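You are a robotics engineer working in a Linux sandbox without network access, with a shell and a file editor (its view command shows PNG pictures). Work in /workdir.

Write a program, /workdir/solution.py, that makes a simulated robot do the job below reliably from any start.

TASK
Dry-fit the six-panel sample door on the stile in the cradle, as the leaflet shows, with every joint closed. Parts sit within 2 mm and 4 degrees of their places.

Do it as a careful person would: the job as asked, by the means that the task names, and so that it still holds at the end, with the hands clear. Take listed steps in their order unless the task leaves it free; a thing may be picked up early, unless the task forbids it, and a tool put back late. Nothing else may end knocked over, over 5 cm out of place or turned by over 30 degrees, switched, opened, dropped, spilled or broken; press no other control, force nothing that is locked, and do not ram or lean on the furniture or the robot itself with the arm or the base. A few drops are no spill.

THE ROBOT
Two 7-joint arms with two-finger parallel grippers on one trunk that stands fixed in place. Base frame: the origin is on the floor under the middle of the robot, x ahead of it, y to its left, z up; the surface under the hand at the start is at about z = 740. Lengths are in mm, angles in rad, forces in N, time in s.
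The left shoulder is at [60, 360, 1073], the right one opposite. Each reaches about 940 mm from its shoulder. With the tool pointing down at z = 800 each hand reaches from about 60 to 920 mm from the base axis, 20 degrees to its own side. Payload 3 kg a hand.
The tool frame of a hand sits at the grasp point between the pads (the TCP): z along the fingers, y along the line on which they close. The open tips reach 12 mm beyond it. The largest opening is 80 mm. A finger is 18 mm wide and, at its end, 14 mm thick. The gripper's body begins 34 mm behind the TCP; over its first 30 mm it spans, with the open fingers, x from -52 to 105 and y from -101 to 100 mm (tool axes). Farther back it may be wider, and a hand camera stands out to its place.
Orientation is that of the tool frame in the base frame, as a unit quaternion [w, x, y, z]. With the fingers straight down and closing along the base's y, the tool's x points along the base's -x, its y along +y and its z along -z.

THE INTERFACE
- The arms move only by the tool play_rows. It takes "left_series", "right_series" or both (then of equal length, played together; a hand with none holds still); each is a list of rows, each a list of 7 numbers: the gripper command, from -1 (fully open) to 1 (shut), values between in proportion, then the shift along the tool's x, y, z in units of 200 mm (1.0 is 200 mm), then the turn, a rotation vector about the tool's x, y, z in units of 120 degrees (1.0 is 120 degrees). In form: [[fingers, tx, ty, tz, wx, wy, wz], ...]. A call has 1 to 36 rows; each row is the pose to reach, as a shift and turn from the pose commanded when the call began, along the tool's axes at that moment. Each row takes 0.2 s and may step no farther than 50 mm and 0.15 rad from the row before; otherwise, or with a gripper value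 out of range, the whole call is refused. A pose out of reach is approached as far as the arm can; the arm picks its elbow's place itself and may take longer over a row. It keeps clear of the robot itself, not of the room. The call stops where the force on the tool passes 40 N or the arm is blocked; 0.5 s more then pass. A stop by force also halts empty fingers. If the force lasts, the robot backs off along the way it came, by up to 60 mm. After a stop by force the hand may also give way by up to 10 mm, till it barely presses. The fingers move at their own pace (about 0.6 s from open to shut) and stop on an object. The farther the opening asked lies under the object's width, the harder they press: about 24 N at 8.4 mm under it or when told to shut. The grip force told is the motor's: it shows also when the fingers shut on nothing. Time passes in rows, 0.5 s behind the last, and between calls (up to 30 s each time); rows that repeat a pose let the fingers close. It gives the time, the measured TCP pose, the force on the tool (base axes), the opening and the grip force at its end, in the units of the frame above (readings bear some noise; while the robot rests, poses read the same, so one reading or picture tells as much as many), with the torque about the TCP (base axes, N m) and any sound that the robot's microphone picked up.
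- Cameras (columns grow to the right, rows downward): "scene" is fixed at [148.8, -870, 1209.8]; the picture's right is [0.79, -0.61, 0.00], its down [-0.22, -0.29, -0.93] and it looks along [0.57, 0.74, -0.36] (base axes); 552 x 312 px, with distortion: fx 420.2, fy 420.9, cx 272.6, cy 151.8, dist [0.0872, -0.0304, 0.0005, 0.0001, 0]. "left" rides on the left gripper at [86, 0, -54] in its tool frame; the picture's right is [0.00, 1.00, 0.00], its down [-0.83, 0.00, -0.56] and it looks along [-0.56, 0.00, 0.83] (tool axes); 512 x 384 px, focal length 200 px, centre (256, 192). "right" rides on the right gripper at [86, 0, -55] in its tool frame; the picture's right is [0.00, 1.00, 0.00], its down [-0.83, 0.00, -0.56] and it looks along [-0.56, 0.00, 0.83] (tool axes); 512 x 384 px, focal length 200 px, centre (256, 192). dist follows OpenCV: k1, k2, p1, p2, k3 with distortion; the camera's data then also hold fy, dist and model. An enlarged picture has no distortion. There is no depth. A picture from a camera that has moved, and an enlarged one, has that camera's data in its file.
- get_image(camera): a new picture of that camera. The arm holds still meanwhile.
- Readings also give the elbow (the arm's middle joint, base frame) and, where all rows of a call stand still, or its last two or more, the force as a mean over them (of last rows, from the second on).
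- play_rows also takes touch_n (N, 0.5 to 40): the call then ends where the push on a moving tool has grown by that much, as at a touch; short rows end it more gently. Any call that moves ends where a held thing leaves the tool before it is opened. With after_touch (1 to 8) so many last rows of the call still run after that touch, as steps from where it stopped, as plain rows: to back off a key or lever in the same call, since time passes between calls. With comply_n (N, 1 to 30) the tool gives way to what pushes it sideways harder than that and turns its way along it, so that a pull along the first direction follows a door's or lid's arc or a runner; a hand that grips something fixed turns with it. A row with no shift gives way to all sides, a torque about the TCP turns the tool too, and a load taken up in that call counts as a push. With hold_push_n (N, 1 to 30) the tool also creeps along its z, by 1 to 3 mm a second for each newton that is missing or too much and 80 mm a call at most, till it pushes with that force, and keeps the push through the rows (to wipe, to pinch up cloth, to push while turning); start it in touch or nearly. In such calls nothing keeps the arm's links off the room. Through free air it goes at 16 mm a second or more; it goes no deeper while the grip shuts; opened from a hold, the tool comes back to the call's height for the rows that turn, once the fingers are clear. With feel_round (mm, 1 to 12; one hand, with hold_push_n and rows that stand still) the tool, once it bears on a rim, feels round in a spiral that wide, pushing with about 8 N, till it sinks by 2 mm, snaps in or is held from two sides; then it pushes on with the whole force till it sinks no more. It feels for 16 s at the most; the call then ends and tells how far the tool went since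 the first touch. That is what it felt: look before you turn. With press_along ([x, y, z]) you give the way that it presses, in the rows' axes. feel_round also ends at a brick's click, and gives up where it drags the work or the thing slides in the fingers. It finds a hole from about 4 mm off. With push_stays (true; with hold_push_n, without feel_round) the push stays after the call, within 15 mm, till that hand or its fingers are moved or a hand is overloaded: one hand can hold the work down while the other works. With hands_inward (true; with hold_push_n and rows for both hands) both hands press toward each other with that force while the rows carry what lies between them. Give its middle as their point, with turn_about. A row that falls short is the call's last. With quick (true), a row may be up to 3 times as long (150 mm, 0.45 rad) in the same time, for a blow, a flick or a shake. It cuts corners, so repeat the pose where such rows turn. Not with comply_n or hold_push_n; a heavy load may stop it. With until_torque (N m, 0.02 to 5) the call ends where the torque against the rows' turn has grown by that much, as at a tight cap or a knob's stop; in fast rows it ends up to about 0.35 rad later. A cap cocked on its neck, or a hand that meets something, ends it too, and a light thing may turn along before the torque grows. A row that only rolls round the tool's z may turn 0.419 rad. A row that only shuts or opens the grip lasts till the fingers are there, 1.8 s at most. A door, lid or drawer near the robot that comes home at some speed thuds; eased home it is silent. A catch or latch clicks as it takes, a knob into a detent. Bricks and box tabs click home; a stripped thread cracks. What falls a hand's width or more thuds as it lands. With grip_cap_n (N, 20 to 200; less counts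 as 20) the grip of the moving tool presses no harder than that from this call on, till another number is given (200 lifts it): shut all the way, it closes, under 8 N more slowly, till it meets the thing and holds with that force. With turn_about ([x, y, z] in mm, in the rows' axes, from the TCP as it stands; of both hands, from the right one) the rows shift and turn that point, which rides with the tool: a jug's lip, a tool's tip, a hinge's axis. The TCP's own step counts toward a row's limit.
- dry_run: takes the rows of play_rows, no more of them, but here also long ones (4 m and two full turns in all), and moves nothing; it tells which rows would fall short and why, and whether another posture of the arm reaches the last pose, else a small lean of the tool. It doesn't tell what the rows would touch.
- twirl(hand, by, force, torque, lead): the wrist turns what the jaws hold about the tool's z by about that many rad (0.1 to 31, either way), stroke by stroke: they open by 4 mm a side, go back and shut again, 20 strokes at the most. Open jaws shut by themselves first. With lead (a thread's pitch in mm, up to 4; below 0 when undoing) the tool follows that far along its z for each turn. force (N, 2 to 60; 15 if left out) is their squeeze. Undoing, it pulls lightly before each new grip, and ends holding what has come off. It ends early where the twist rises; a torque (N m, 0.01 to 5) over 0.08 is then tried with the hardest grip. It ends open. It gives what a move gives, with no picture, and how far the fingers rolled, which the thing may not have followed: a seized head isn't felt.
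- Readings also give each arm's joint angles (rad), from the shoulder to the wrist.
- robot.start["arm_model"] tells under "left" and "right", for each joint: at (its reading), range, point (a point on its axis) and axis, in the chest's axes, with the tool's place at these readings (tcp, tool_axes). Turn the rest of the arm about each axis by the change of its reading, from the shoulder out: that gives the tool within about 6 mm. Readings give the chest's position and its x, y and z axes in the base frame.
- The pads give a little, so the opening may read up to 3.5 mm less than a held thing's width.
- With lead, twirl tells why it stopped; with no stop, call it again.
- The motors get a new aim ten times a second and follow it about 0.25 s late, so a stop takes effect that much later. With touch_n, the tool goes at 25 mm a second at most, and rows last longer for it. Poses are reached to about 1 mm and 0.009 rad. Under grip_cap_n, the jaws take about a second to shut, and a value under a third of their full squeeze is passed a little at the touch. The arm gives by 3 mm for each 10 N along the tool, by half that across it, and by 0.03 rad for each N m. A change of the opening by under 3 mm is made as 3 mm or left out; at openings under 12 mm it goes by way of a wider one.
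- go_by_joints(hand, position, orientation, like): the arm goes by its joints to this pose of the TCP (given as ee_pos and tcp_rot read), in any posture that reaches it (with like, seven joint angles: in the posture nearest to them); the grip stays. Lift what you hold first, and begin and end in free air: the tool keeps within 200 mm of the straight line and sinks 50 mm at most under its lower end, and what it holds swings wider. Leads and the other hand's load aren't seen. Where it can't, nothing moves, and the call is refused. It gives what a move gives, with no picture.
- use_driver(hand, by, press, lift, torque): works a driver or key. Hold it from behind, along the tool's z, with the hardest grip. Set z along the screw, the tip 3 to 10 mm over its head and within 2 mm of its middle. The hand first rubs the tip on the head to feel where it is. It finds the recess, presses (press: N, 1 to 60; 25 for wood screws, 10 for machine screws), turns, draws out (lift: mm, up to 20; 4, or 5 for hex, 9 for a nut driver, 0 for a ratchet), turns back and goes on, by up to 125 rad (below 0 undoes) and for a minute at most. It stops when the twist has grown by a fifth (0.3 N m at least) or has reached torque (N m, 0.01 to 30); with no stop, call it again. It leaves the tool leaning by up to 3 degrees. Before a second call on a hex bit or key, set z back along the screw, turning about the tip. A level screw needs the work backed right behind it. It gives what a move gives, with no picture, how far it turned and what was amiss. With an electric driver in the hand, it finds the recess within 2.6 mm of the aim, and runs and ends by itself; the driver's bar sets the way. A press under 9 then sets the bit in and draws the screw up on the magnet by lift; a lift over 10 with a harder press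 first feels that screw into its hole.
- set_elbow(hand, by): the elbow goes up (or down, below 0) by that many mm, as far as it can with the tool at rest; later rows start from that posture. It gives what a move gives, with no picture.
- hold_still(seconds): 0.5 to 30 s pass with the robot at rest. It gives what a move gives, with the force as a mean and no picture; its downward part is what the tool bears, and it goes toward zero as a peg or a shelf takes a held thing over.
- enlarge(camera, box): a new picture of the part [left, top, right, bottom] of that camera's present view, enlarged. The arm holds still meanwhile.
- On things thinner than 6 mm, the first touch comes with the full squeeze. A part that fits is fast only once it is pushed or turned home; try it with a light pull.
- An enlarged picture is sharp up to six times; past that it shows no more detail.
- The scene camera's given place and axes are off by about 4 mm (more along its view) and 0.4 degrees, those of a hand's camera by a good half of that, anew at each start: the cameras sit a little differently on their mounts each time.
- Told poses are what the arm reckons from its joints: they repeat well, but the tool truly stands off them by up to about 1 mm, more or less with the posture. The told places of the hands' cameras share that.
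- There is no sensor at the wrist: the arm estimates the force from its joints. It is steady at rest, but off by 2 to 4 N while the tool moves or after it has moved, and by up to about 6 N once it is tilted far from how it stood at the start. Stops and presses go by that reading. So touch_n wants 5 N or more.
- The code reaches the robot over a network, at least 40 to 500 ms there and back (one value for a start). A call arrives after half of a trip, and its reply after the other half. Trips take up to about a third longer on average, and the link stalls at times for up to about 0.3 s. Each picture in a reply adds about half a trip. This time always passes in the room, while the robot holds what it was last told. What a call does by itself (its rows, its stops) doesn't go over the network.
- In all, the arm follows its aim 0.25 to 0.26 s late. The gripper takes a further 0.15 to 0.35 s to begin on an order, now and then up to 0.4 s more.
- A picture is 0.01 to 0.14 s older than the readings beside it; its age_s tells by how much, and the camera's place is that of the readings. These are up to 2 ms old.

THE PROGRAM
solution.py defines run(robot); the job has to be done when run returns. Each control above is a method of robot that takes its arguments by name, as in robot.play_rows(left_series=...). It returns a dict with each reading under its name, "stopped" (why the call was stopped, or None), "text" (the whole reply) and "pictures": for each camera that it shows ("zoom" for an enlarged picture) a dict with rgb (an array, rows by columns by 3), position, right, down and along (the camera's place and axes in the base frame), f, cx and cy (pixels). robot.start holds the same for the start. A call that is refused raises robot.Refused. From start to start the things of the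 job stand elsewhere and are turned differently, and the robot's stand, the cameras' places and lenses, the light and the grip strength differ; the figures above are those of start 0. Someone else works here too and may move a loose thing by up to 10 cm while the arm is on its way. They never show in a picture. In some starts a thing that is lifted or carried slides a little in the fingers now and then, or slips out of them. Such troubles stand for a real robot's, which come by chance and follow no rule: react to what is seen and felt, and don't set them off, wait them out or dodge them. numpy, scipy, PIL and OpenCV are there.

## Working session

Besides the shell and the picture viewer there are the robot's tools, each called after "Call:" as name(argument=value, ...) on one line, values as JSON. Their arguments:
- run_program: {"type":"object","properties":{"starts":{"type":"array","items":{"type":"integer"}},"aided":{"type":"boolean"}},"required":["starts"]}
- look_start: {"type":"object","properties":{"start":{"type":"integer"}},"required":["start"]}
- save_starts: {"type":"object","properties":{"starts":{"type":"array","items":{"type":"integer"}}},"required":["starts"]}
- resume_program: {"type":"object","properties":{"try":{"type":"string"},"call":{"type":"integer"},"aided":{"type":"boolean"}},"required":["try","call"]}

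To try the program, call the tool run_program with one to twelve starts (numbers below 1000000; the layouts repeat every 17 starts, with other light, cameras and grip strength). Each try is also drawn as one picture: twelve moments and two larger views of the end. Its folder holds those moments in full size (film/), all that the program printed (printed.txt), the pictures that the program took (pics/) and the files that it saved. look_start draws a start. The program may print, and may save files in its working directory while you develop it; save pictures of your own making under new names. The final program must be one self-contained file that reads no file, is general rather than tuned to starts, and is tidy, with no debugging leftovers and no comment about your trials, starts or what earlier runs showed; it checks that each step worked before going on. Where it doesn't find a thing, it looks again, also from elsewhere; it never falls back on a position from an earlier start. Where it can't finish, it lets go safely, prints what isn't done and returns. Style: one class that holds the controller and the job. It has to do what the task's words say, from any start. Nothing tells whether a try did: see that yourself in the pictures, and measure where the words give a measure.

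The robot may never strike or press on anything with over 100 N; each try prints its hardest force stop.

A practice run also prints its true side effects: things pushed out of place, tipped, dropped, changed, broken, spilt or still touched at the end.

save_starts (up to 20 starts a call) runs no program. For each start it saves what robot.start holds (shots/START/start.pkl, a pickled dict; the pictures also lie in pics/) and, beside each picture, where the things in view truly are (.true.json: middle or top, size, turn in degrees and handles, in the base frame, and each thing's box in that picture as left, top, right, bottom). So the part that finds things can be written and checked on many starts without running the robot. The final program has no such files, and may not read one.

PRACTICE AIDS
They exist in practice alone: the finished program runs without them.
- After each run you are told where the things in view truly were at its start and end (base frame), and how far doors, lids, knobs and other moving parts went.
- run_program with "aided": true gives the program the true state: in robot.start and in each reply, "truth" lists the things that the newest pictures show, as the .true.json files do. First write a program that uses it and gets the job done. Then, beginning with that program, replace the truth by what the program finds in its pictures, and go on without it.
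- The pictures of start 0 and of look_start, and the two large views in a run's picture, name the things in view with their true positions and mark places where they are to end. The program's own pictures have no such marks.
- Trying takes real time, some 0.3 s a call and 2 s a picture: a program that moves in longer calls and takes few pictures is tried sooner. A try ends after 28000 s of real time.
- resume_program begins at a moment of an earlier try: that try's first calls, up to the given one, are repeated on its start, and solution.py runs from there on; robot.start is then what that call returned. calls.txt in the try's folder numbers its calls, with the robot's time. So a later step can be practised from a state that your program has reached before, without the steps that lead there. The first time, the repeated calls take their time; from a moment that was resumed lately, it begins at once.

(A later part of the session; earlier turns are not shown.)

```bash
cd /workdir/dev; cat p5_find.py; cat ed.py build.py
```

```text
# ---------------------------------------------------------------- finding things

def camera_mount(pictures, gap):
    """The camera's pose in the tool frame, from where the fingers stand in its pictures."""
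    mount = inv(pictures[0].tool) @ pictures[0].pose
    views = [Record(**{**vars(p), "pose": mount, "screens": []}) for p in pictures]
    fingers = [make_thing("finger", side @ shift(y=gap / 2)) for side in (np.eye(4), MIRROR["left"])]
    lasting = cv2.GaussianBlur(np.median([p.tone[..., 1] for p in pictures], 0).astype(np.float32) / TONES, (0, 0), 1)
    errors = np.array(list(itertools.product(np.arange(-7, 7.1, 0.5), repeat=3)))
    match = -0.005 * (errors ** 2).sum(1)
    for finger in fingers:
        ends = [apply(finger.pose, finger.shape.at + k * finger.shape.along) for k in (0, 1)]
        across = 1.5 * unit(project(views[0], ends[1])[0] - project(views[0], ends[0])[0])[:, ::-1] * (1, -1)
        spots = project(views[0], ends[0] - errors[:, None])[0]
        match += np.log(np.minimum(abs(sample(lasting, spots + across) - sample(lasting, spots - across)), 0.4).mean(1))
    tried = []
    for _ in range(4):
        error = errors[match.argmax()]
        match[length(errors - error) < 2] = -np.inf
        for view in views:
            view.pose = frame(p=error) @ mount
        fit([mover(views, 2, 0.2, [np.eye(4)] * len(views))], fingers, [], views, (0.8, 0.6, 0.5, 0.4, 0.4))
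        tried.append((sum(edge_support(f, [], views, 0.3)[1].sum() for f in fingers), views[0].pose))
    return max(tried, key=lambda t: t[0])[1]


def sight_lines(picture):
    """The directions to both ends of each straight edge in a picture."""
    greys = [np.clip((picture.tone @ mix / TONES - 3.9) * 140, 0, 255).astype(np.uint8)
             for mix in np.float32([(1, 0, 0), (-0.5, 1, 0.5)])]
    found = [cv2.createLineSegmentDetector(scale=1.0).detect(grey)[0] for grey in greys]
    ends = np.concatenate([np.zeros((0, 2, 2))] + [lines.reshape(-1, 2, 2) for lines in found if lines is not None])
    ends = ends[length(ends[:, 1] - ends[:, 0]) > 12]
    rays = unit(np.dstack([(ends - picture.centre) / picture.f, np.ones((len(ends), 2))])) @ picture.pose[:3, :3].T
    eye = picture.pose[:3, 3]
    return rays[~hidden(eye, eye + 200 * rays.mean(1), [], picture.screens)]


def edges_in_space(pictures, table):
    """Straight edges on and over the table, as pairs of ends, on which three or more pictures agree."""
    rays = [sight_lines(p) for p in pictures]
    eyes = [p.pose[:3, 3] for p in pictures]
    normals = [unit(np.cross(r[:, 0], r[:, 1])) for r in rays]
    edges = []
    for i, (own, eye) in enumerate(zip(rays, eyes)):
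        matches = [np.zeros((0, 5))]
        for j in np.argsort(length(np.array(eyes) - eye))[1:9]:
            depth = ((normals[j] @ (eyes[j] - eye)) / (own @ normals[j].T + 1e-9)).transpose(0, 2, 1)
            height = eye[2] + depth * own[:, None, :, 2] - table
            slant = np.sqrt(np.maximum(1 - (normals[i] @ normals[j].T) ** 2, 0))
            a, b = np.nonzero(((depth > 60) & (depth < 700) & (height > -8) & (height < 280)).all(2) & (slant > 0.15))
            seen = eye - eyes[j] + depth[a, b, :, None] * own[a]
            middle, half = rays[j][b].mean(1), np.diff(rays[j][b], axis=1)[:, 0] / 2
            ahead = (seen * middle[:, None]).sum(2) / (middle ** 2).sum(1)[:, None]
            start, end = ((seen * half[:, None]).sum(2) / (half ** 2).sum(1)[:, None] / ahead).T
            shared = np.minimum(end, 1) - np.maximum(start, -1)
            size = end - start
            good = (size > 0) & (shared > 0.6 * np.minimum(size, 2)) & (shared > 0.25 * np.maximum(size, 2))
            matches.append(np.c_[a, 0 * a + j, slant[a, b], depth[a, b]][good])
        matches = np.concatenate(matches)
        for k in np.unique(matches[:, 0]):
            _, view, slant, *depths = matches[matches[:, 0] == k].T
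            depths = np.transpose(depths)
            off = abs(depths[:, None] - depths).mean(2) / np.hypot(1 / slant, 1 / slant[:, None])
            agree = np.exp(-(off / 0.9) ** 2)
            votes = sum(agree[:, view == j].max(1) for j in np.unique(view))
            if votes.max() > 1.8:
                weights = agree[votes.argmax()] * slant ** 2
                edges.append(eye + (weights @ depths / weights.sum())[:, None] * own[int(k)])
    return np.reshape(edges, (-1, 2, 3))


def line_frames(lines):
    """Frames in the middle of lines, x along them and y level."""
    along = unit(lines[:, 1] - lines[:, 0])
    level = unit(np.where(abs(along[:, 2:]) > 0.99, np.cross(along, (1, 0, 0)), np.cross(UP, along)))
    return frame(np.stack([along, level, np.cross(along, level)], 2), lines.mean(1))


def anchors(edges):
    """The distinct long edges as frames with their lengths; once more for each slant in which a parallel edge lies."""
    sizes = length(edges[:, 1] - edges[:, 0])
    kept = []
    for k in np.argsort(-sizes)[:np.sum(sizes > 22)]:
        ends = edges[kept]
        if not kept or np.minimum(length(ends - edges[k]).max(1), length(ends - edges[k, ::-1]).max(1)).min() > 2.5:
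            kept.append(k)
    frames, sizes = line_frames(edges[kept]), sizes[kept]
    out = []
    for T, size in zip(frames, sizes):
        others = inv(T) @ frames
        x, y, z = others[:, :3, 3].T
        beside = (abs(others[:, 0, 0]) > 0.997) & (abs(x) < 0.3 * size) & (abs(np.hypot(y, z) - 40) < 23)
        slants = [0.0] if abs(T[2, 0]) < 0.99 else []
        for slant in np.degrees(np.arctan2(z, y))[beside][np.argsort(abs(sizes - size)[beside])][:4]:
            if all(abs((slant - s + 45) % 90 - 45) > 3 for s in slants):
                slants.append(slant)
        out += [(T @ turn(0, slant), size) for slant in slants]
    return np.array([T for T, _ in out]).reshape(-1, 4, 4), np.array([size for _, size in out])


def guesses(kind, frames, sizes, match, things, table, count):
    """The poses, with one edge on an anchor, in which a shape best explains the edges in space."""
    shape, poses = SHAPES[kind], []
    quarters = frame(rot(0, rad([0, 90, 180, 270])))
    for own, size in zip(line_frames(shape.lines), length(shape.lines[:, 1] - shape.lines[:, 0])):
        for low, high, side in ((0.8, 1.1, 0), (0.3, 0.97, -1), (0.3, 0.97, 1)):
            use = (sizes > low * size) & (sizes < high * size + 2)
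            slid = frames[use] @ frame(p=np.outer(side * (size - sizes[use]) / 2, (1, 0, 0)))
            poses.append((slid[:, None] @ quarters @ inv(own)).reshape(-1, 4, 4))
    poses = np.concatenate(poses)
    lowest = (poses[:, 2, :3] @ shape.corners.T).min(1) + poses[:, 2, 3] - table
    poses = poses[(abs(lowest) < 6) & (poses[:, 2, 2] > 0.999) if kind in FIXTURES else (lowest > -5) & (lowest < 50)]
    if kind == "leaflet":
        poses = poses[(poses[:, 0, 1] > 0.8) & (poses[:, 0, 3] > 800)]   # at the back, facing the robot
    for stride, keep in ((len(shape.at) // 24, 2000), (2, 300)):
        found = match(apply(poses, shape.at[::stride]), shape.along[::stride] @ np.swapaxes(poses[:, :3, :3], 1, 2))
        on_top = (shape.normals[::stride] @ poses[:, 2, :3].T).max(1).T > 0.6
        score = np.where(on_top, found - 0.3, 0.4 * found) @ shape.span[::stride]
        if stride == 2:
            gap = clearance(solid(poses, shape.boxes), solid_of(things))
            afloat = (gap > 4) & (apply(poses, shape.corners)[..., 2].min(1) > table + 6)
            score = np.where(gap < -3, -np.inf, score * np.where(afloat, 0.7, 1))
        poses = poses[np.argsort(-score)[:keep]]
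    best = []
    probes = block(*zip(shape.low, shape.high))
    for pose in poses:
        corners = apply(pose, probes)
        if len(best) < count and all(length(corners[:, None] - apply(b, probes)).min(1).max() > 4 for b in best):
            best.append(pose)
    return best


def evidence(thing, things, pictures):
    """How well the pictures bear a thing out: the net length of its edges that they show, and the share."""
    due, found = edge_support(thing, things, pictures)
    weight = thing.shape.span * np.minimum(due, 3) / 3
    shown = np.minimum(1.3 * found / np.maximum(due, 1), 1)
    return weight @ (shown - (0.42 if thing.kind in FIXTURES else 0.5)), weight @ shown / max(weight.sum(), 1)


def best_way_round(thing, things, pictures):
    """Turns a thing end for end or over if its grooves, mortises or marks show that way."""
    turns = [np.eye(4)]
    for half_turn in (turn(axis, 180) for axis in range(3) if thing.kind not in FIXTURES):
        if not any(np.allclose(half_turn, t @ f) for t in turns for f in thing.shape.flips):
            turns.append(half_turn)
    others = [t for t in things if t is not thing]
    scores = [evidence(make_thing(thing.kind, thing.pose @ t), others, pictures) for t in turns]
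    best = max(range(len(turns)), key=scores.__getitem__)
    thing.pose = thing.pose @ turns[best]
    return scores[best]


def slider(thing, pivot):
    """The mover of a thing that slides and turns in the x-z plane of pivot, and hardly leaves it."""
    return mover([thing], (2, 0.5, 2), (0.6, 2, 0.6), [pivot])


def lying(thing):
    """The pivot of a thing that slides on the table."""
    return frame(rot(0, np.pi / 2), thing.pose[:3, 3])


def locate(thing, things, pictures, pivot, moves=(), floor=None):
    """Fits a thing where it is or, if that shows clearly better, after one of the moves; gives the share borne out.

    With a floor, all the moves are tried, and the thing's middle can't lie under that height.
    """
    others, grip = [t for t in things if t is not thing], inv(thing.pose) @ pivot

    def tried(pose):
        trial = make_thing(thing.kind, pose)
        rough_fit(slider(trial, pose @ grip), [trial], others, pictures)
        fit([slider(trial, trial.pose @ grip)], [trial], others, pictures)
        if floor and trial.pose[2, 3] < floor:
            trial.pose = pose
        trial.score, trial.share = evidence(trial, others, pictures)
        return trial

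    start, best = thing.pose, tried(thing.pose)
    for stage, enough in (("near", 0.9), ("twin", 0.95), ("far", 0.95 if floor else 0.8), ("near", 0.9)):
        if best.share < enough:
            poses = {"near": [move @ best.pose for move in slides(best.pose @ grip, (-3, 0, 3), (-3, 0, 3), (0,))],
                     "twin": [best.pose @ twin for twin in thing.shape.twins],
                     "far": [move @ (start if floor else best.pose) for move in moves]}[stage]
            poses = [pose for pose in poses if not floor or pose[2, 3] > floor]
            rival = max(map(tried, poses), key=lambda t: t.score, default=best)
            if rival.score > best.score + (3 if stage == "near" else 8 + 0.15 * abs(best.score)):
                best = rival
    thing.pose = best.pose
    return best.share


def groove_signs(rail, things, pictures):
    """For both edges of a rail: above 0 as far as the pictures show a groove, below 0 as far as they show none."""
    signs, others = np.zeros(2), [t for t in things if t is not rail]
    for k, side in enumerate((-1, 1)):
        x = side * rail.shape.high[0]
        lips = [((x, y, -58), (x, y, 58), (side, 0, 0)) for y in (-GROOVE, GROOVE)]
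        probe = Record(pose=rail.pose, shape=make_shape([block(1, 1, 1)], marks=lips))
        for picture in pictures:
            index = seen_samples(picture, probe, others)
            if len(index) > 4:
                strength, offset, scale, pull = edge_offsets(picture, probe, index, 0.7)
                found = np.clip(strength / 0.02 - 0.4, 0, 1) * (abs(offset) < np.maximum(1.2, 0.6 * scale))
                resolved = np.clip(abs(pull @ rail.pose[:3, 1]) * GROOVE - 2, 0, 3)
                signs[k] += resolved @ (found - 0.55) / len(probe.shape.at)
    return signs


def nearest(pictures, thing, count=7):
    """The pictures that show the most of a thing."""
    points = apply(thing.pose, thing.shape.at[::5])

    def worth(picture):
        pixels, depth = project(picture, points)
        return -(in_frame(picture, pixels) * (pixels[:, 1] < 0.85 * picture.size[1])
                 / length(points - picture.pose[:3, 3])).sum()
    return sorted(pictures, key=worth)[:count]


def edge_matcher(edges):
    """A function that tells how well points with directions lie on the edges."""
    def cell(points):
        return ((points / 2).astype(np.int32) * np.int32([1, 701, 701 * 997])).sum(-1) % len(owners)

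    ways = edges[:, 1] - edges[:, 0]
    counts, directions = length(ways).astype(int) + 1, unit(ways)
    on_edges = np.concatenate([np.zeros((0, 3))] + [np.linspace(a, b, n) for (a, b), n in zip(edges, counts)])
    owners = np.full(16_777_213, -1, np.int16)
    for offset in sorted(itertools.product((-2, 0, 2), repeat=3), key=length, reverse=True):
        owners[cell(on_edges + offset)] = np.repeat(np.arange(len(edges)), counts)

    def match(points, along):
        owner = owners[cell(points)]
        near, out = owner >= 0, np.zeros(owner.shape)
        way = directions[owner[near]]
        distance = length(np.cross(points[near] - edges[owner[near], 0], way))
        out[near] = np.clip(1.4 - distance / 2.2, 0, 1) * (abs((way * along[near]).sum(-1)) > 0.98)
        return out
    return match


def unexplained(edges, things):
    """The edges that don't lie on any of the things."""
    points = np.linspace(edges[:, 0], edges[:, 1], 5, axis=1)
    for thing in things:
        inside = depth_in(thing.shape.planes, apply(inv(thing.pose), points.reshape(-1, 3))) > -2
        points = points[inside.reshape(-1, 5).sum(1) < 4]
    return points[:, ::4]


def adjust(things, pictures, fixed=(), reaches=(2, 1.5, 1, 0.7)):
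    """Fits things and cameras together."""
    movers = [mover([t], 2, 1) for t in things if t not in fixed] + [mover([p], 0.4, 0.06) for p in pictures]
    for hand in {p.hand for p in pictures}:
        own = [p for p in pictures if p.hand == hand]
        movers.append(mover(own, 0.4, 0.2, [p.tool for p in own]))
    fit(movers, things, things, pictures, reaches)


def slot_guesses(kind, holder, things, pictures):
    """The places along each slot of the holder where the pictures show most of a panel's upper outline."""
    shape, out = SHAPES[kind], []
    half, top = shape.high[0], shape.high[2]
    lines = [((-half, 0, top), (half, 0, top))] + [((x, 0, -8), (x, 0, top)) for x in (-half, half) * 3]
    outline = np.concatenate([along_line(a, b, UP, UP)[:, :6] for a, b in np.array(lines)])
    places = np.arange(half - 120, 120 - half, 1.5)
    slid = (outline + places[:, None, None] * np.eye(6)[0]).reshape(-1, 6)
    for y in SLOTS:
        probe = Record(pose=holder.pose @ shift(0, y, top - 6), shape=Record(at=slid[:, :3], along=slid[:, 3:]))
        score = 0
        for picture in nearest(pictures, holder):
            points = apply(probe.pose, probe.shape.at)
            seen = in_frame(picture, project(picture, points)[0])
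            seen &= ~hidden(picture.pose[:3, 3], points, things, picture.screens)
            score += seen * (np.clip(edge_offsets(picture, probe, np.arange(len(slid)), 1)[0] / 0.03, 0, 1) - 0.3)
        score = score.reshape(len(places), -1).sum(1)
        for _ in range(2):
            out.append(probe.pose @ shift(places[score.argmax()]))
            score[abs(places - places[score.argmax()]) < 10] = -np.inf
    return out


def find_things(pictures, known, earlier, table):
    """Adds to the known things what else the pictures show; earlier things are tried where they were."""
    things, tried, doubtful = list(known), [], []

    def lacking(kind):
        return sum(t.kind == kind for t in things) < STOCK[kind]

    def wanted(thing):
        return lacking(thing.kind) and clearance(solid_of([thing]), solid_of(things)) > -3

    def search(edges, kinds, least):
        """Takes in what is borne out by at least that share among the edges that are left."""
        edges = unexplained(edges, things)
        match, frames, pool = edge_matcher(edges), anchors(edges), []
        for kind in filter(lacking, kinds):
            poses = [t.pose for t in earlier if t.kind == kind]
            poses += guesses(kind, *frames, match, things, table, 8 * STOCK[kind])
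            for holder in (t for t in things if t.kind == "panel holder" and kind.endswith("panel")):
                poses += slot_guesses(kind, holder, things, pictures)
            for pose in poses:
                if not any(k == kind and abs(pose - T).max() < 0.5 for k, T in tried):
                    thing = make_thing(kind, pose)
                    on_edges = match(apply(pose, thing.shape.at), thing.shape.along @ pose[:3, :3].T)
                    thing.score, thing.judged = on_edges @ thing.shape.span, None
                    pool.append(thing)
        while pool:
            best = max(pool, key=lambda t: t.score)
            if not wanted(best):
                pool.remove(best)
            elif best.judged == len(things):
                pool.remove(best)
                sure = best.share > least or best.kind in FIXTURES and best.score > 350
                (things if best.score > 30 and sure else doubtful).append(best)
            else:
                tried.append((best.kind, best.pose))
                judge(best, best.judged is None)

    def judge(thing, fresh=False):
        views = nearest(pictures, thing)
        if fresh:
            rivals = [make_thing(thing.kind, thing.pose @ twin) for twin in (np.eye(4), *thing.shape.twins)]
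            reaches = (4, 3, 2, 1) if thing.shape.high[0] > 80 else (2.5, 1.5, 0.8)
            for rival in rivals:
                fit([mover([rival], 3, 2)], [rival], things, views, reaches)
            thing.pose = max(rivals, key=lambda rival: best_way_round(rival, things, views)).pose
        thing.score, thing.share = evidence(thing, things, views)
        thing.judged = len(things)

    if not known:
        search(edges_in_space(pictures, table), ("stile",) + FIXTURES, 0.6)
        adjust(things, pictures)
        things = [t for t in things if np.greater(evidence(t, things, nearest(pictures, t)), (500, 0.76)).any()]
        tried, doubtful = [], []
    edges = edges_in_space(pictures, table)
    while any(map(lacking, STOCK)):
        count = len(things)
        search(edges, STOCK, 0.76)
        if len(things) == count:
            doubtful = [t for t in doubtful if t.share > 0.55 and wanted(t)]
            for thing in doubtful:
                judge(thing)
            for thing in sorted(doubtful, key=lambda t: -t.score):
                if thing.score > 30 and thing.share > (0.6 if len(things) == count else 0.68) and wanted(thing):
                    things.append(thing)
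            if len(things) == count:
                break
    adjust(things, pictures, known)
    return things
def sub(f,a,b,n=1):
    s=open(f).read(); assert a in s,(f,a); open(f,'w').write(s.replace(a,b) if n==0 else s.replace(a,b,n))
def cut(f,a,b,new):
    s=open(f).read(); i=s.index(a); j=s.index(b,i) if b else len(s); open(f,'w').write(s[:i]+new+s[j:])
import glob,sys
src=''.join(open(f).read() for f in sorted(glob.glob('/workdir/dev/p[0-9]*_*.py')))
if __name__=='__main__':
    open('/workdir/solution.py','w').write(src+''.join(f"\nexec(compile(open('/workdir/dev/{f}').read(),'{f}','exec'))\n" for f in sys.argv[1:]))
```

```bash
cd /workdir/dev; cat p3_vision.py; cat t41.py; cat x3.py xr.py
```

```text
# ---------------------------------------------------------------- fitting shapes to pictures

TONES = np.float32(8000)   # steps for each unit of log brightness
SURE = 0.6                 # the share of its edges that must show for a part to count as seen


def make_picture(rgb, pose, f, centre, screens=()):
    """screens are the (pose, boxes) of the robot's own parts that may hide things."""
    tone = cv2.GaussianBlur(np.log(np.asarray(rgb, np.float32) + 40), (0, 0), 0.9)
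    return Record(tone=(tone * TONES).astype(np.uint16), pose=pose, f=f, centre=np.array(centre) - 0.5,
                  screens=list(screens), size=np.array(tone.shape[1::-1]))


def project(picture, points):
    """Pixel places and depths of points."""
    local = apply(inv(picture.pose), points)
    depth = np.maximum(local[..., 2], 1e-3)
    return picture.centre + picture.f * local[..., :2] / depth[..., None], depth


def in_frame(picture, pixels, border=4):
    return ((pixels > border) & (pixels < picture.size - 1 - border)).all(-1)


def sample(image, pixels):
    return cv2.remap(image, pixels.astype(np.float32), None, cv2.INTER_LINEAR, borderMode=cv2.BORDER_REPLICATE)


def through_box(eye, points, low, high):
    """Which sight lines pass through a box."""
    way = points - eye
    way = np.where(abs(way) < 1e-9, 1e-9, way)
    a, b = (low - eye) / way, (high - eye) / way
    return np.maximum(np.minimum(a, b).max(-1), 0) < np.minimum(np.maximum(a, b).min(-1), 1)


def hidden(eye, points, things, screens=(), own=None):
    """Which points can't be seen from eye. Things other than own count a little larger than they are."""
    out = np.zeros(len(points), bool)
    for pose, boxes in screens:
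        back = inv(pose)
        out |= through_box(apply(back, eye), apply(back, points)[:, None], boxes[:, 0] - 1, boxes[:, 1] + 1).any(1)
    for thing in things:
        back, shape = inv(thing.pose), thing.shape
        start, ends = apply(back, eye), apply(back, points)
        near = np.flatnonzero(through_box(start, ends, shape.low, shape.high) & ~out)
        if len(near):
            normals, way = shape.planes[..., :3], ends[near] - start
            rate = np.einsum("pkj,nj->npk", normals, way)
            rate[abs(rate) < 1e-9] = 1e-9
            cross = -(normals @ start + shape.planes[..., 3] + (0.03 if thing is own else 0)) / rate
            enter = np.where(rate < 0, cross, 0).max(2)
            leave = np.minimum(np.where(rate > 0, cross, 1).min(2), 1 - 1.5 / length(way)[:, None])
            out[near] = (enter < leave).any(1)
    return out


def seen_samples(picture, thing, things):
    """Indices of the edge samples of thing that the picture shows."""
    shape, eye = thing.shape, picture.pose[:3, 3]
    sight = unit(apply(inv(thing.pose), eye) - shape.at)
    facing = (shape.normals @ sight[..., None]).max((1, 2)) > 0.05
    facing &= abs((sight * shape.along).sum(1)) < 0.95
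    points = apply(thing.pose, shape.at)
    index = np.flatnonzero(facing & in_frame(picture, project(picture, points)[0]))
    others = [t for t in things if t is not thing]
    return index[~hidden(eye, points[index], [thing] + others, picture.screens, thing)] if len(index) else index


def edge_profiles(picture, thing, index, span):
    """Looks across each sample, up to span pixels away, for edges.

    Returns the strength of the edge at each pixel (0 where there is none) and its place, the pixels
    per mm and how far a shift of the sample (base axes) carries it across.
    """
    R = picture.pose[:3, :3]
    pixels, depth = project(picture, apply(thing.pose, thing.shape.at[index]))
    slant, scale = (pixels - picture.centre) / picture.f, picture.f / depth
    along = thing.shape.along[index] @ thing.pose[:3, :3].T @ R
    tangent = unit(along[:, :2] - slant * along[:, 2:])
    normal = tangent[:, ::-1] * (1, -1)
    steps = np.arange(-np.ceil(span) - 2, np.ceil(span) + 3)
    spots = pixels[:, None] + steps[:, None] * normal[:, None]
    ahead, behind = (sample(picture.tone, spots + side * tangent[:, None]) / TONES for side in (1, -1))
    tone = ahead + behind
    strength = length(tone[:, 2:] - tone[:, :-2]) / 4 - 0.35 * length(ahead - behind)[:, 1:-1]
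    before, middle, after = strength[:, :-2], strength[:, 1:-1], strength[:, 2:]
    peaks = np.where((middle >= before) & (middle > after), np.maximum(middle, 0), 0)
    vertex = 0.5 * (before - after) / np.minimum(before - 2 * middle + after, -1e-6)
    places = steps[2:-2] + np.where(peaks > 0, vertex, 0)
    return peaks, places, scale, np.c_[normal, -(normal * slant).sum(1)] @ R.T * scale[:, None]


def edge_offsets(picture, thing, index, reach):
    """Like edge_profiles, but only for each sample's likeliest edge within about reach mm."""
    depth = np.median(project(picture, apply(thing.pose, thing.shape.at[index]))[1])
    span = np.clip(reach * picture.f / depth, 2, 30)
    peaks, places, scale, pull = edge_profiles(picture, thing, index, span)
    best = np.arange(len(index)), (np.sqrt(np.minimum(peaks, 0.2)) * np.exp(-(places / span) ** 2 * 1.5)).argmax(1)
    return peaks[best], places[best], scale, pull


def mover(members, mm, degrees, pivots=None):
    """Things or pictures that a fit moves as one, by about mm and degrees along and about the pivots' axes."""
    spread = np.r_[np.broadcast_to(mm, 3), np.broadcast_to(rad(degrees), 3)]
    return Record(pivots=dict(zip(members, pivots or [members[0].pose] * len(members))), spread=spread)


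def displace(m, twist):
    for member, pivot in m.pivots.items():
        member.pose = pivot @ from_twist(twist) @ inv(pivot) @ member.pose


def leverage(m, picture, thing, index, pull):
    """How far a twist of the mover carries the samples across their edges in a picture."""
    sign, T = (1, m.pivots[thing]) if thing in m.pivots else (-1, m.pivots[picture])
    arms = apply(thing.pose, thing.shape.at[index]) - T[:3, 3]
    return sign * np.hstack([pull @ T[:3, :3], np.cross(arms, pull) @ T[:3, :3]])


def rough_fit(m, shown, things, pictures, span=24):
    """Tries many twists of a mover and makes the one that lays the most samples on edges."""
    found, levers = [], []
    for thing, picture in itertools.product(shown, pictures):
        if (thing in m.pivots) != (picture in m.pivots) and len(index := seen_samples(picture, thing, things)):
            peaks, _, scale, pull = edge_profiles(picture, thing, index, span)
            found.append(np.clip(peaks / 0.04 - 0.25, 0, 1) * np.minimum(3 / scale, 1)[:, None])
            levers.append(leverage(m, picture, thing, index, pull) * m.spread)
    if not found:
        return
    stride = sum(map(len, found)) // 400 + 1
    found, levers = (np.concatenate(rows)[::stride].astype(np.float32) for rows in (found, levers))
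    best, random = np.zeros((1, 6)), np.random.default_rng(0)
    for size, blur in ((1, 1.6), (0.35, 1.1), (0.12, 0.8)):
        table = np.minimum(cv2.GaussianBlur(found, (0, 1), blur) * 2.5 * blur, 1)
        table[:, [0, -1]] = 0
        tries = np.r_[best, np.resize(best, (1000, 6)) + random.normal(0, size, (1000, 6)), np.zeros((1, 6))]
        columns = np.clip(tries @ levers.T + span + 0.5, 0, 2 * span).astype(int)
        score = table[np.arange(len(table)), columns].sum(1) - 1.5 * (tries ** 2).sum(1)
        best = tries[np.argsort(-score)[:25]]
    displace(m, best[0] * m.spread)


def fit(movers, shown, things, pictures, reaches=(1.2, 0.8, 0.6)):
    """Shifts the movers till the edges of the shown things match the pictures; all things may hide them."""
    prior = np.concatenate([m.spread for m in movers]) ** -2.0
    moved = np.zeros(len(prior))
    for k, reach in enumerate(reaches):
        if k % 3 == 0:
            seen = [(t, p, used, index) for t in shown for p in pictures
                    if (used := [n for n, m in enumerate(movers) if (t in m.pivots) != (p in m.pivots)])
                    and len(index := seen_samples(p, t, things)) > 2]
        H, g = np.diag(prior), -prior * moved
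        for thing, picture, used, index in seen:
            strength, offset, scale, pull = edge_offsets(picture, thing, index, reach)
            spread = np.hypot(0.5, 0.25 * reach * scale)
            weight = 0.3 * np.clip(strength / 0.05 - 0.2, 0, 1) / (1 + (offset / spread) ** 2) ** 2 / spread ** 2
            J = np.hstack([leverage(movers[n], picture, thing, index, pull) for n in used])
            columns = np.add.outer(6 * np.array(used), np.arange(6)).ravel()
            H[np.ix_(columns, columns)] += J.T @ (J * weight[:, None])
            g[columns] += J.T @ (weight * offset)
        step = np.linalg.solve(H, g)
        moved += step
        for m, twist in zip(movers, step.reshape(-1, 6)):
            displace(m, twist)


def edge_support(thing, things, pictures, slack=0.7):
    """For each edge sample: in how many pictures it should show, and in how many it does."""
    due, found = np.zeros((2, len(thing.shape.at)))
    for picture in pictures:
        index = seen_samples(picture, thing, things)
        if len(index):
            strength, offset, scale, _ = edge_offsets(picture, thing, index, slack)
            due[index] += 1
            found[index] += np.clip(strength / 0.02 - 0.4, 0, 1) * (abs(offset) < np.maximum(1.0, slack * scale))
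    return due, found
from t34 import *
def pics(run):
    return sorted([f for f in glob.glob(f'/workdir/runs/{run}/pics/*.png') if re.search('_(left|right).png',f) and not os.path.basename(f).startswith('000')],key=lambda f:int(os.path.basename(f).split('_')[0]))
def check(run,L,fs,height=0,gaps=None):
    m=built(L); t=m.fitted.pop(TOP); t.pose=shift(z=height)@t.pose
    P=[loadpic(f,g) for f,g in zip(fs,gaps or [80]*9)]
    if gaps:
        for p in P[:-1]: p.screens.append((P[-1].tool,hand_boxes(gaps[-1])))
    for p in P:
        c=mover([p],1.5,.3); rough_fit(c,list(m.fitted.values()),m.things,[p]); fit([c],list(m.fitted.values()),m.things,[p])
    locate(t,m.things,P,m.door@shift(z=158),slides(m.door@shift(z=158),(0,),(-11,0),(0,)))
    out=[]
    for r in [m.fitted[p] for p in [BASE]+STEPS[1]]:
        cover=edge_support(r,m.things,P)[0].clip(0,2).mean()
        trial=make_thing(r.kind,r.pose); sh=locate(trial,[x for x in m.things if x is not r],P,r.pose)
        out.append(f'{evidence(r,m.things,P)[1]:.2f}/{sh:.2f}({cover:.1f})')
    print(run,' '.join(out),flush=True)
for n in (100,101,102,103,104,105,106,107,109):
    run=('027' if n<105 else '028')+f'_start{n}'; F=pics(run)
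    check(run+' end ',n%17,F[-2:]); check(run+' gate',n%17,F[-5:-2],25,[80,80,22])
F=pics('030_start108'); print(len(F))
check('030 first',6,F[:2]); check('030 end (top rail gone)',6,F[-2:]); check('030 gate (gone)',6,F[-5:-2],14,[80,80,32])
import os,pickle,time,traceback,sys
np.set_printoptions(precision=2,suppress=True,linewidth=170)
_f=open('log.txt','w'); os.makedirs('ov',exist_ok=True); os.makedirs('st',exist_ok=True)
_S=SimpleNamespace(n=0,depth=0,truth={},ov=0,t0=time.time())
def _nm(t): return t.kind.replace(' muntin','M').replace(' rail','R').replace(' panel','P').replace('medium','med')
def _pp(T): return '('+' '.join(f'{v:.1f}' for v in T[:3,3])+'|'+' '.join(f'{v:.1f}' for v in Rotation.from_matrix(T[:3,:3]).as_euler('ZYX',degrees=True))+')'
def _log(*a): print(' '*_S.depth+' '.join(str(x) for x in a),file=_f,flush=True)
def _tr(t):
    c=[v for v in _S.truth if v['name'].replace('door ','').replace('raised ','').split()[-1]==t.kind.split()[-1]]
    if not c: return ''
    v=min(c,key=lambda v:length(t.pose[:3,3]-v['centre'])); d=t.pose[:3,3]-v['centre']
    return f"[true {v['centre']} y{v['yaw']} t{v['tilt']}{' ERR' if abs(d).max()>2.5 else ''}]"
def _rgb(p): return np.clip(np.exp(p.tone/TONES)-40,0,255).astype(np.uint8)
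def _draw(p,things):
    im=_rgb(p)
    for t in things:
        i=seen_samples(p,t,things)
        if not len(i): continue
        s,o,scale,_=edge_offsets(p,t,i,.7); ok=(s>.015)&(abs(o)<np.maximum(1,.7*scale))
        d=t.shape.along[i]*t.shape.span[i,None]*.2
        a=project(p,apply(t.pose,t.shape.at[i]-d))[0]; b=project(p,apply(t.pose,t.shape.at[i]+d))[0]
        for x,y,k in zip(a,b,ok): cv2.line(im,tuple((x*16).clip(-1e6,1e6).astype(int).tolist()),tuple((y*16).clip(-1e6,1e6).astype(int).tolist()),(0,90,255) if k else (255,0,0),1,cv2.LINE_AA,4)
    return im
def _ov(s,pictures):
    names=[]
    for p in pictures:
        _S.ov+=1; cv2.imwrite(f'ov/{_S.ov}.jpg',_draw(p,s.things)[...,::-1],[1,88]); names.append(_S.ov)
    return 'ov'+','.join(map(str,names))
def _pack(s,pictures,name,**more):
    V=[dict(rgb=cv2.imencode('.jpg',_rgb(p),[1,96])[1],pose=p.pose,f=p.f,centre=p.centre+.5,screens=p.screens,tool=p.tool,hand=p.hand) for p in pictures]
    pickle.dump(dict(V=V,things=[(t.kind,t.pose) for t in s.things],truth=_S.truth,**more),open(f'st/{name}.pkl','wb'))
_B=DoorFitter
def _state(s):
    P=[CRADLE]+[p for st in STEPS for p in st]; ix=lambda t:s.things.index(t)
    def enc(v):
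        if isinstance(v,Record) and v in s.things: return ('T',ix(v))
        if isinstance(v,Record) and v in P: return ('P',P.index(v))
        if isinstance(v,dict): return ('D',[(enc(a),enc(b)) for a,b in v.items()])
        if isinstance(v,(list,tuple,set)): return ('L',type(v),[enc(a) for a in v])
        if isinstance(v,Record): return ('R',{a:enc(b) for a,b in vars(v).items() if a!='shape'})
        return ('V',v)
    return dict(things=[{k:v for k,v in vars(t).items() if k!='shape'} for t in s.things],rest={k:enc(v) for k,v in vars(s).items() if k not in('robot','readings','things')})
def _restore(s,d):
    P=[CRADLE]+[p for st in STEPS for p in st]
    s.things=[make_thing(t['kind'],t['pose']) for t in d['things']]
    for a,b in zip(s.things,d['things']): vars(a).update(b)
    def dec(v):
        if v[0]=='T': return s.things[v[1]]
        if v[0]=='P': return P[v[1]]
        if v[0]=='D': return {dec(a):dec(b) for a,b in v[1]}
        if v[0]=='L': return v[1](dec(a) for a in v[2])
        if v[0]=='R': return Record(**{a:dec(b) for a,b in v[1].items()})
        return v[1]
    vars(s).update({k:dec(v) for k,v in d['rest'].items()})
class DoorFitter(_B):
    def call(s,name,**a):
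        _S.n+=1
        try: r=super().call(name,**a)
        except s.robot.Refused as e: _log(f'#{_S.n} REFUSED',name,str(e)[:300],a.get('hand'),np.round(a.get('like',0),2),'other',s.tool(OTHER[a.get('hand','left')])[:3,3].round()); raise
        if r.get('truth') and name=='get_image': _S.truth=r['truth']
        h='left' if 'left_series' in a else 'right' if 'right_series' in a else a.get('hand')
        if r.get('stopped') or 'touch_n' in a or 'hold_push_n' in a:
            _log(f'#{_S.n}',name,h,{k:v for k,v in a.items() if k in('touch_n','hold_push_n','comply_n')},'F',r.get(f'{h}_ft_force'),s.tool(h)[:3,3].round(1),'STOP '+str(r['stopped'])[:110] if r.get('stopped') else '')
        if name=='go_by_joints' and apart(*link_poses(h,np.array([s.joints(h),a['like']]))[0])[1]>8: _log('posture off',(s.joints(h)-a['like']).round(2))
        for l in r.get('text','').split('\n'):
            if any(w in l.lower() for w in('sound','heard','thud')): _log('SOUND',l[:200])
        return r
    def observe(s,t,pictures,pivot,moves,landmarks,*more):
        b=t.pose; c=[p.pose for p in pictures]; t0=time.process_time()
        if os.path.exists('/workdir/dev/PACK') and t in s.things: _pack(s,pictures,f'o{_S.ov+1}',free=[s.things.index(t)],pivot=pivot,moves=moves,landmarks=[s.things.index(x) for x in landmarks],fitted=[s.things.index(x) for x in s.fitted.values()],held={h:s.things.index(x) for h,(x,_) in s.held.items()},tools={h:s.tool(h) for h in HANDS})
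        r=super().observe(t,pictures,pivot,moves,landmarks,*more)
        _log('see',_nm(t),_pp(t.pose),_tr(t),'d','%.1f/%.1f'%apart(b,t.pose),'cam',' '.join('%.1f'%apart(x,p.pose)[0] for x,p in zip(c,pictures)),'sh%.2f'%r,_ov(s,pictures),'%.0fs'%(time.process_time()-t0))
        return r
    def sweep(s,*a):
        P=super().sweep(*a); _pack(s,P,f'sweep{_S.n}'); return P
    def circle(s,*a):
        P=super().circle(*a); _pack(s,P,f'circle{_S.n}'); return P
    def survey(s,*a,**k):
        _log('survey',a); super().survey(*a,**k)
        _log('lacking',s.lacking(),' '.join(_nm(t)+str(t.pose[:3,3].round().astype(int)) for t in s.things))
    def __init__(s,robot):
        super().__init__(robot)
        if s.robot.start['time_s']>1:
            import glob
            for f in sorted(f for f in glob.glob("/workdir/runs/*_start*/st/at_*.pkl") if abs(float(f.split('_')[-1][:-4])-s.robot.start['time_s'])<4)[::-1]:
                d=pickle.load(open(f,'rb'))
                if abs(d['q']-np.r_[s.joints('left'),s.joints('right')]).max()<.01:
                    _restore(s,d); _S.n=d['n']; _log('restored',f); return
            raise SystemExit('no state')
    def advance(s):
        pickle.dump(dict(_state(s),n=_S.n,q=np.r_[s.joints('left'),s.joints('right')]),open(f"st/at_{_S.n}_{s.readings['time_s']:.1f}.pkl",'wb'))
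        _log(f"== call {_S.n} t={s.readings['time_s']:.0f} real={time.time()-_S.t0:.0f} fitted={len(s.fitted)-1}")
        if time.time()-_S.t0>globals().get('CAP',4500) or os.path.exists('/workdir/dev/STOP') or os.path.exists('STOP'): raise SystemExit('stopped by hand')
        return super().advance()
    def note(s,m,*a): _log('MISHAP',m,'' if isinstance(m,Mishap) else 'BUG '+traceback.format_exc()); return super().note(m,*a)
def _wrap(name,fmt):
    if not hasattr(DoorFitter,name): return
    f=getattr(DoorFitter,name)
    def g(s,*a,**k):
        try: _log(name.upper(),fmt(s,*a,**k))
        except Exception as e: _log(name.upper(),'?')
        _S.depth+=1
        try: return f(s,*a,**k)
        finally: _S.depth-=1
    setattr(DoorFitter,name,g)
def _gd(g,pose): return f"ax{abs(g.tool[:3,1]).argmax()} at{(g.tool[:3,3]+PAD*g.tool[:3,2]).round()} z{(pose@g.tool)[:3,2].round(1)} c{g.cost:.1f}"
_wrap('pick_up',lambda s,h,t,g:f"{h} {_nm(t)} {_gd(g,t.pose)} lean{apart(g.meet,g.tool)[1]:.0f}")
_wrap('hand_over',lambda s,h,t,p:f"{h} {_nm(t)} {_gd(p.taker,np.eye(4))}")
_wrap('insert',lambda s,h,t,p,f:f"{h} {_nm(t)} {_gd(f,f.pose)} rel{f.pose[2,3]-s.seat(p)[2,3]:.0f}")
_wrap('seat_home',lambda s,p,t,h:f"{_nm(t)} from {h:.1f}")
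_wrap('close_on',lambda s,h,t,g:f"{h} {_nm(t)}")
_wrap('lay_down',lambda s,h,t,*a:f"{h} {_nm(t)}")
_wrap('drag',lambda s,t,w:f"{w.hand} {_nm(t)} o{w.opening} {w.corners[1][:2].round()}{w.corners[2][:2].round()} z{w.tips[:3,2].round(1)}")
_wrap('abandon',lambda s,h,t:f'SOUND abandon {h} {_nm(t)} {_pp(t.pose)}')
_wrap('examine',lambda s,t:f"{_nm(t)}")
_wrap('draw_out',lambda s,h,p,z:f'{h} to {z:.1f}')
_wrap('press',lambda s,p,t,*a:f"{_nm(t)} {np.round(a,2)}")
_wrap('let_go',lambda s,h,*a:f"{h} gap{s.gap(h):.1f} grip{s.readings[h+'_grasp_force']:.0f} F{s.readings[h+'_ft_force']}")
def run(robot):
    try: DoorFitter(robot).run()
    except SystemExit as e: _log(e)
    except Exception: _log(traceback.format_exc()); raise
    _log('END real',round(time.time()-_S.t0),'cpu',round(time.process_time()),'MB',__import__('resource').getrusage(0).ru_maxrss//1000)
# practice only: once the door stands, takes the top stile off again and refits it with a wrong first aim
import glob
_init=DoorFitter.__init__
def __init__(s,robot):
    try: _init(s,robot)
    except SystemExit:
        _restore(s,pickle.load(open('/workdir/dev/s108.pkl','rb'))); s.opening['right']=42.0
        s.mount={h[1]:v[1] for h,v in pickle.load(open(glob.glob('/workdir/runs/029_start108/st/at_*')[0],'rb'))['rest']['mount'][1]}
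DoorFitter.__init__=__init__
_A,_Bn=shift(y=1.2)@turn(2,-.65),shift(y=1.2)@turn(2,.65)
_CASES={108:[(1,_A),(0,_A),(0,_Bn),(1,_Bn)],103:[(0,_A),(1,_Bn)],107:[(0,_Bn),(1,_A)],109:[(0,shift(x=2.8)),(1,_A)],102:[(0,_A),(1,_A)],106:[(0,_Bn),(1,_Bn)]}[int(os.getcwd().split('start')[-1])]
_S.case=None; _S.blind=False; CAP=6000
_ins,_ho,_run,_fin=DoorFitter.insert,DoorFitter.height_over,DoorFitter.run,DoorFitter.finish
def insert(s,h,t,p,f):
    if p is TOP and _S.case: _S.blind,NUDGES[0]=_S.case
    n=_S.n; _S.used=False
    try: return _ins(s,h,t,p,f)
    finally:
        if _S.used: _S.case=None; t.shifts=0
        _S.blind=False; NUDGES[0]=np.eye(4)
def height_over(s,p,t):
    r=_ho(s,p,t)
    if p is TOP and s.held and sys._getframe(1).f_code.co_name=='takes_tenons':
        _S.used=True; _log('HEIGHT',r,'blind' if _S.blind else '')
        if _S.blind: return 14.
    return r
def run_(s):
    DoorFitter.finish=lambda s:None
    _run(s)
    for _S.case in _CASES:
        if TOP not in s.fitted: break
        _log('SOUND case',_S.case[0],_pp(_S.case[1]))
        t=s.fitted.pop(TOP); t.shifts=6; _run(s)
    _fin(s)
DoorFitter.insert,DoorFitter.height_over,DoorFitter.run=insert,height_over,run_
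```

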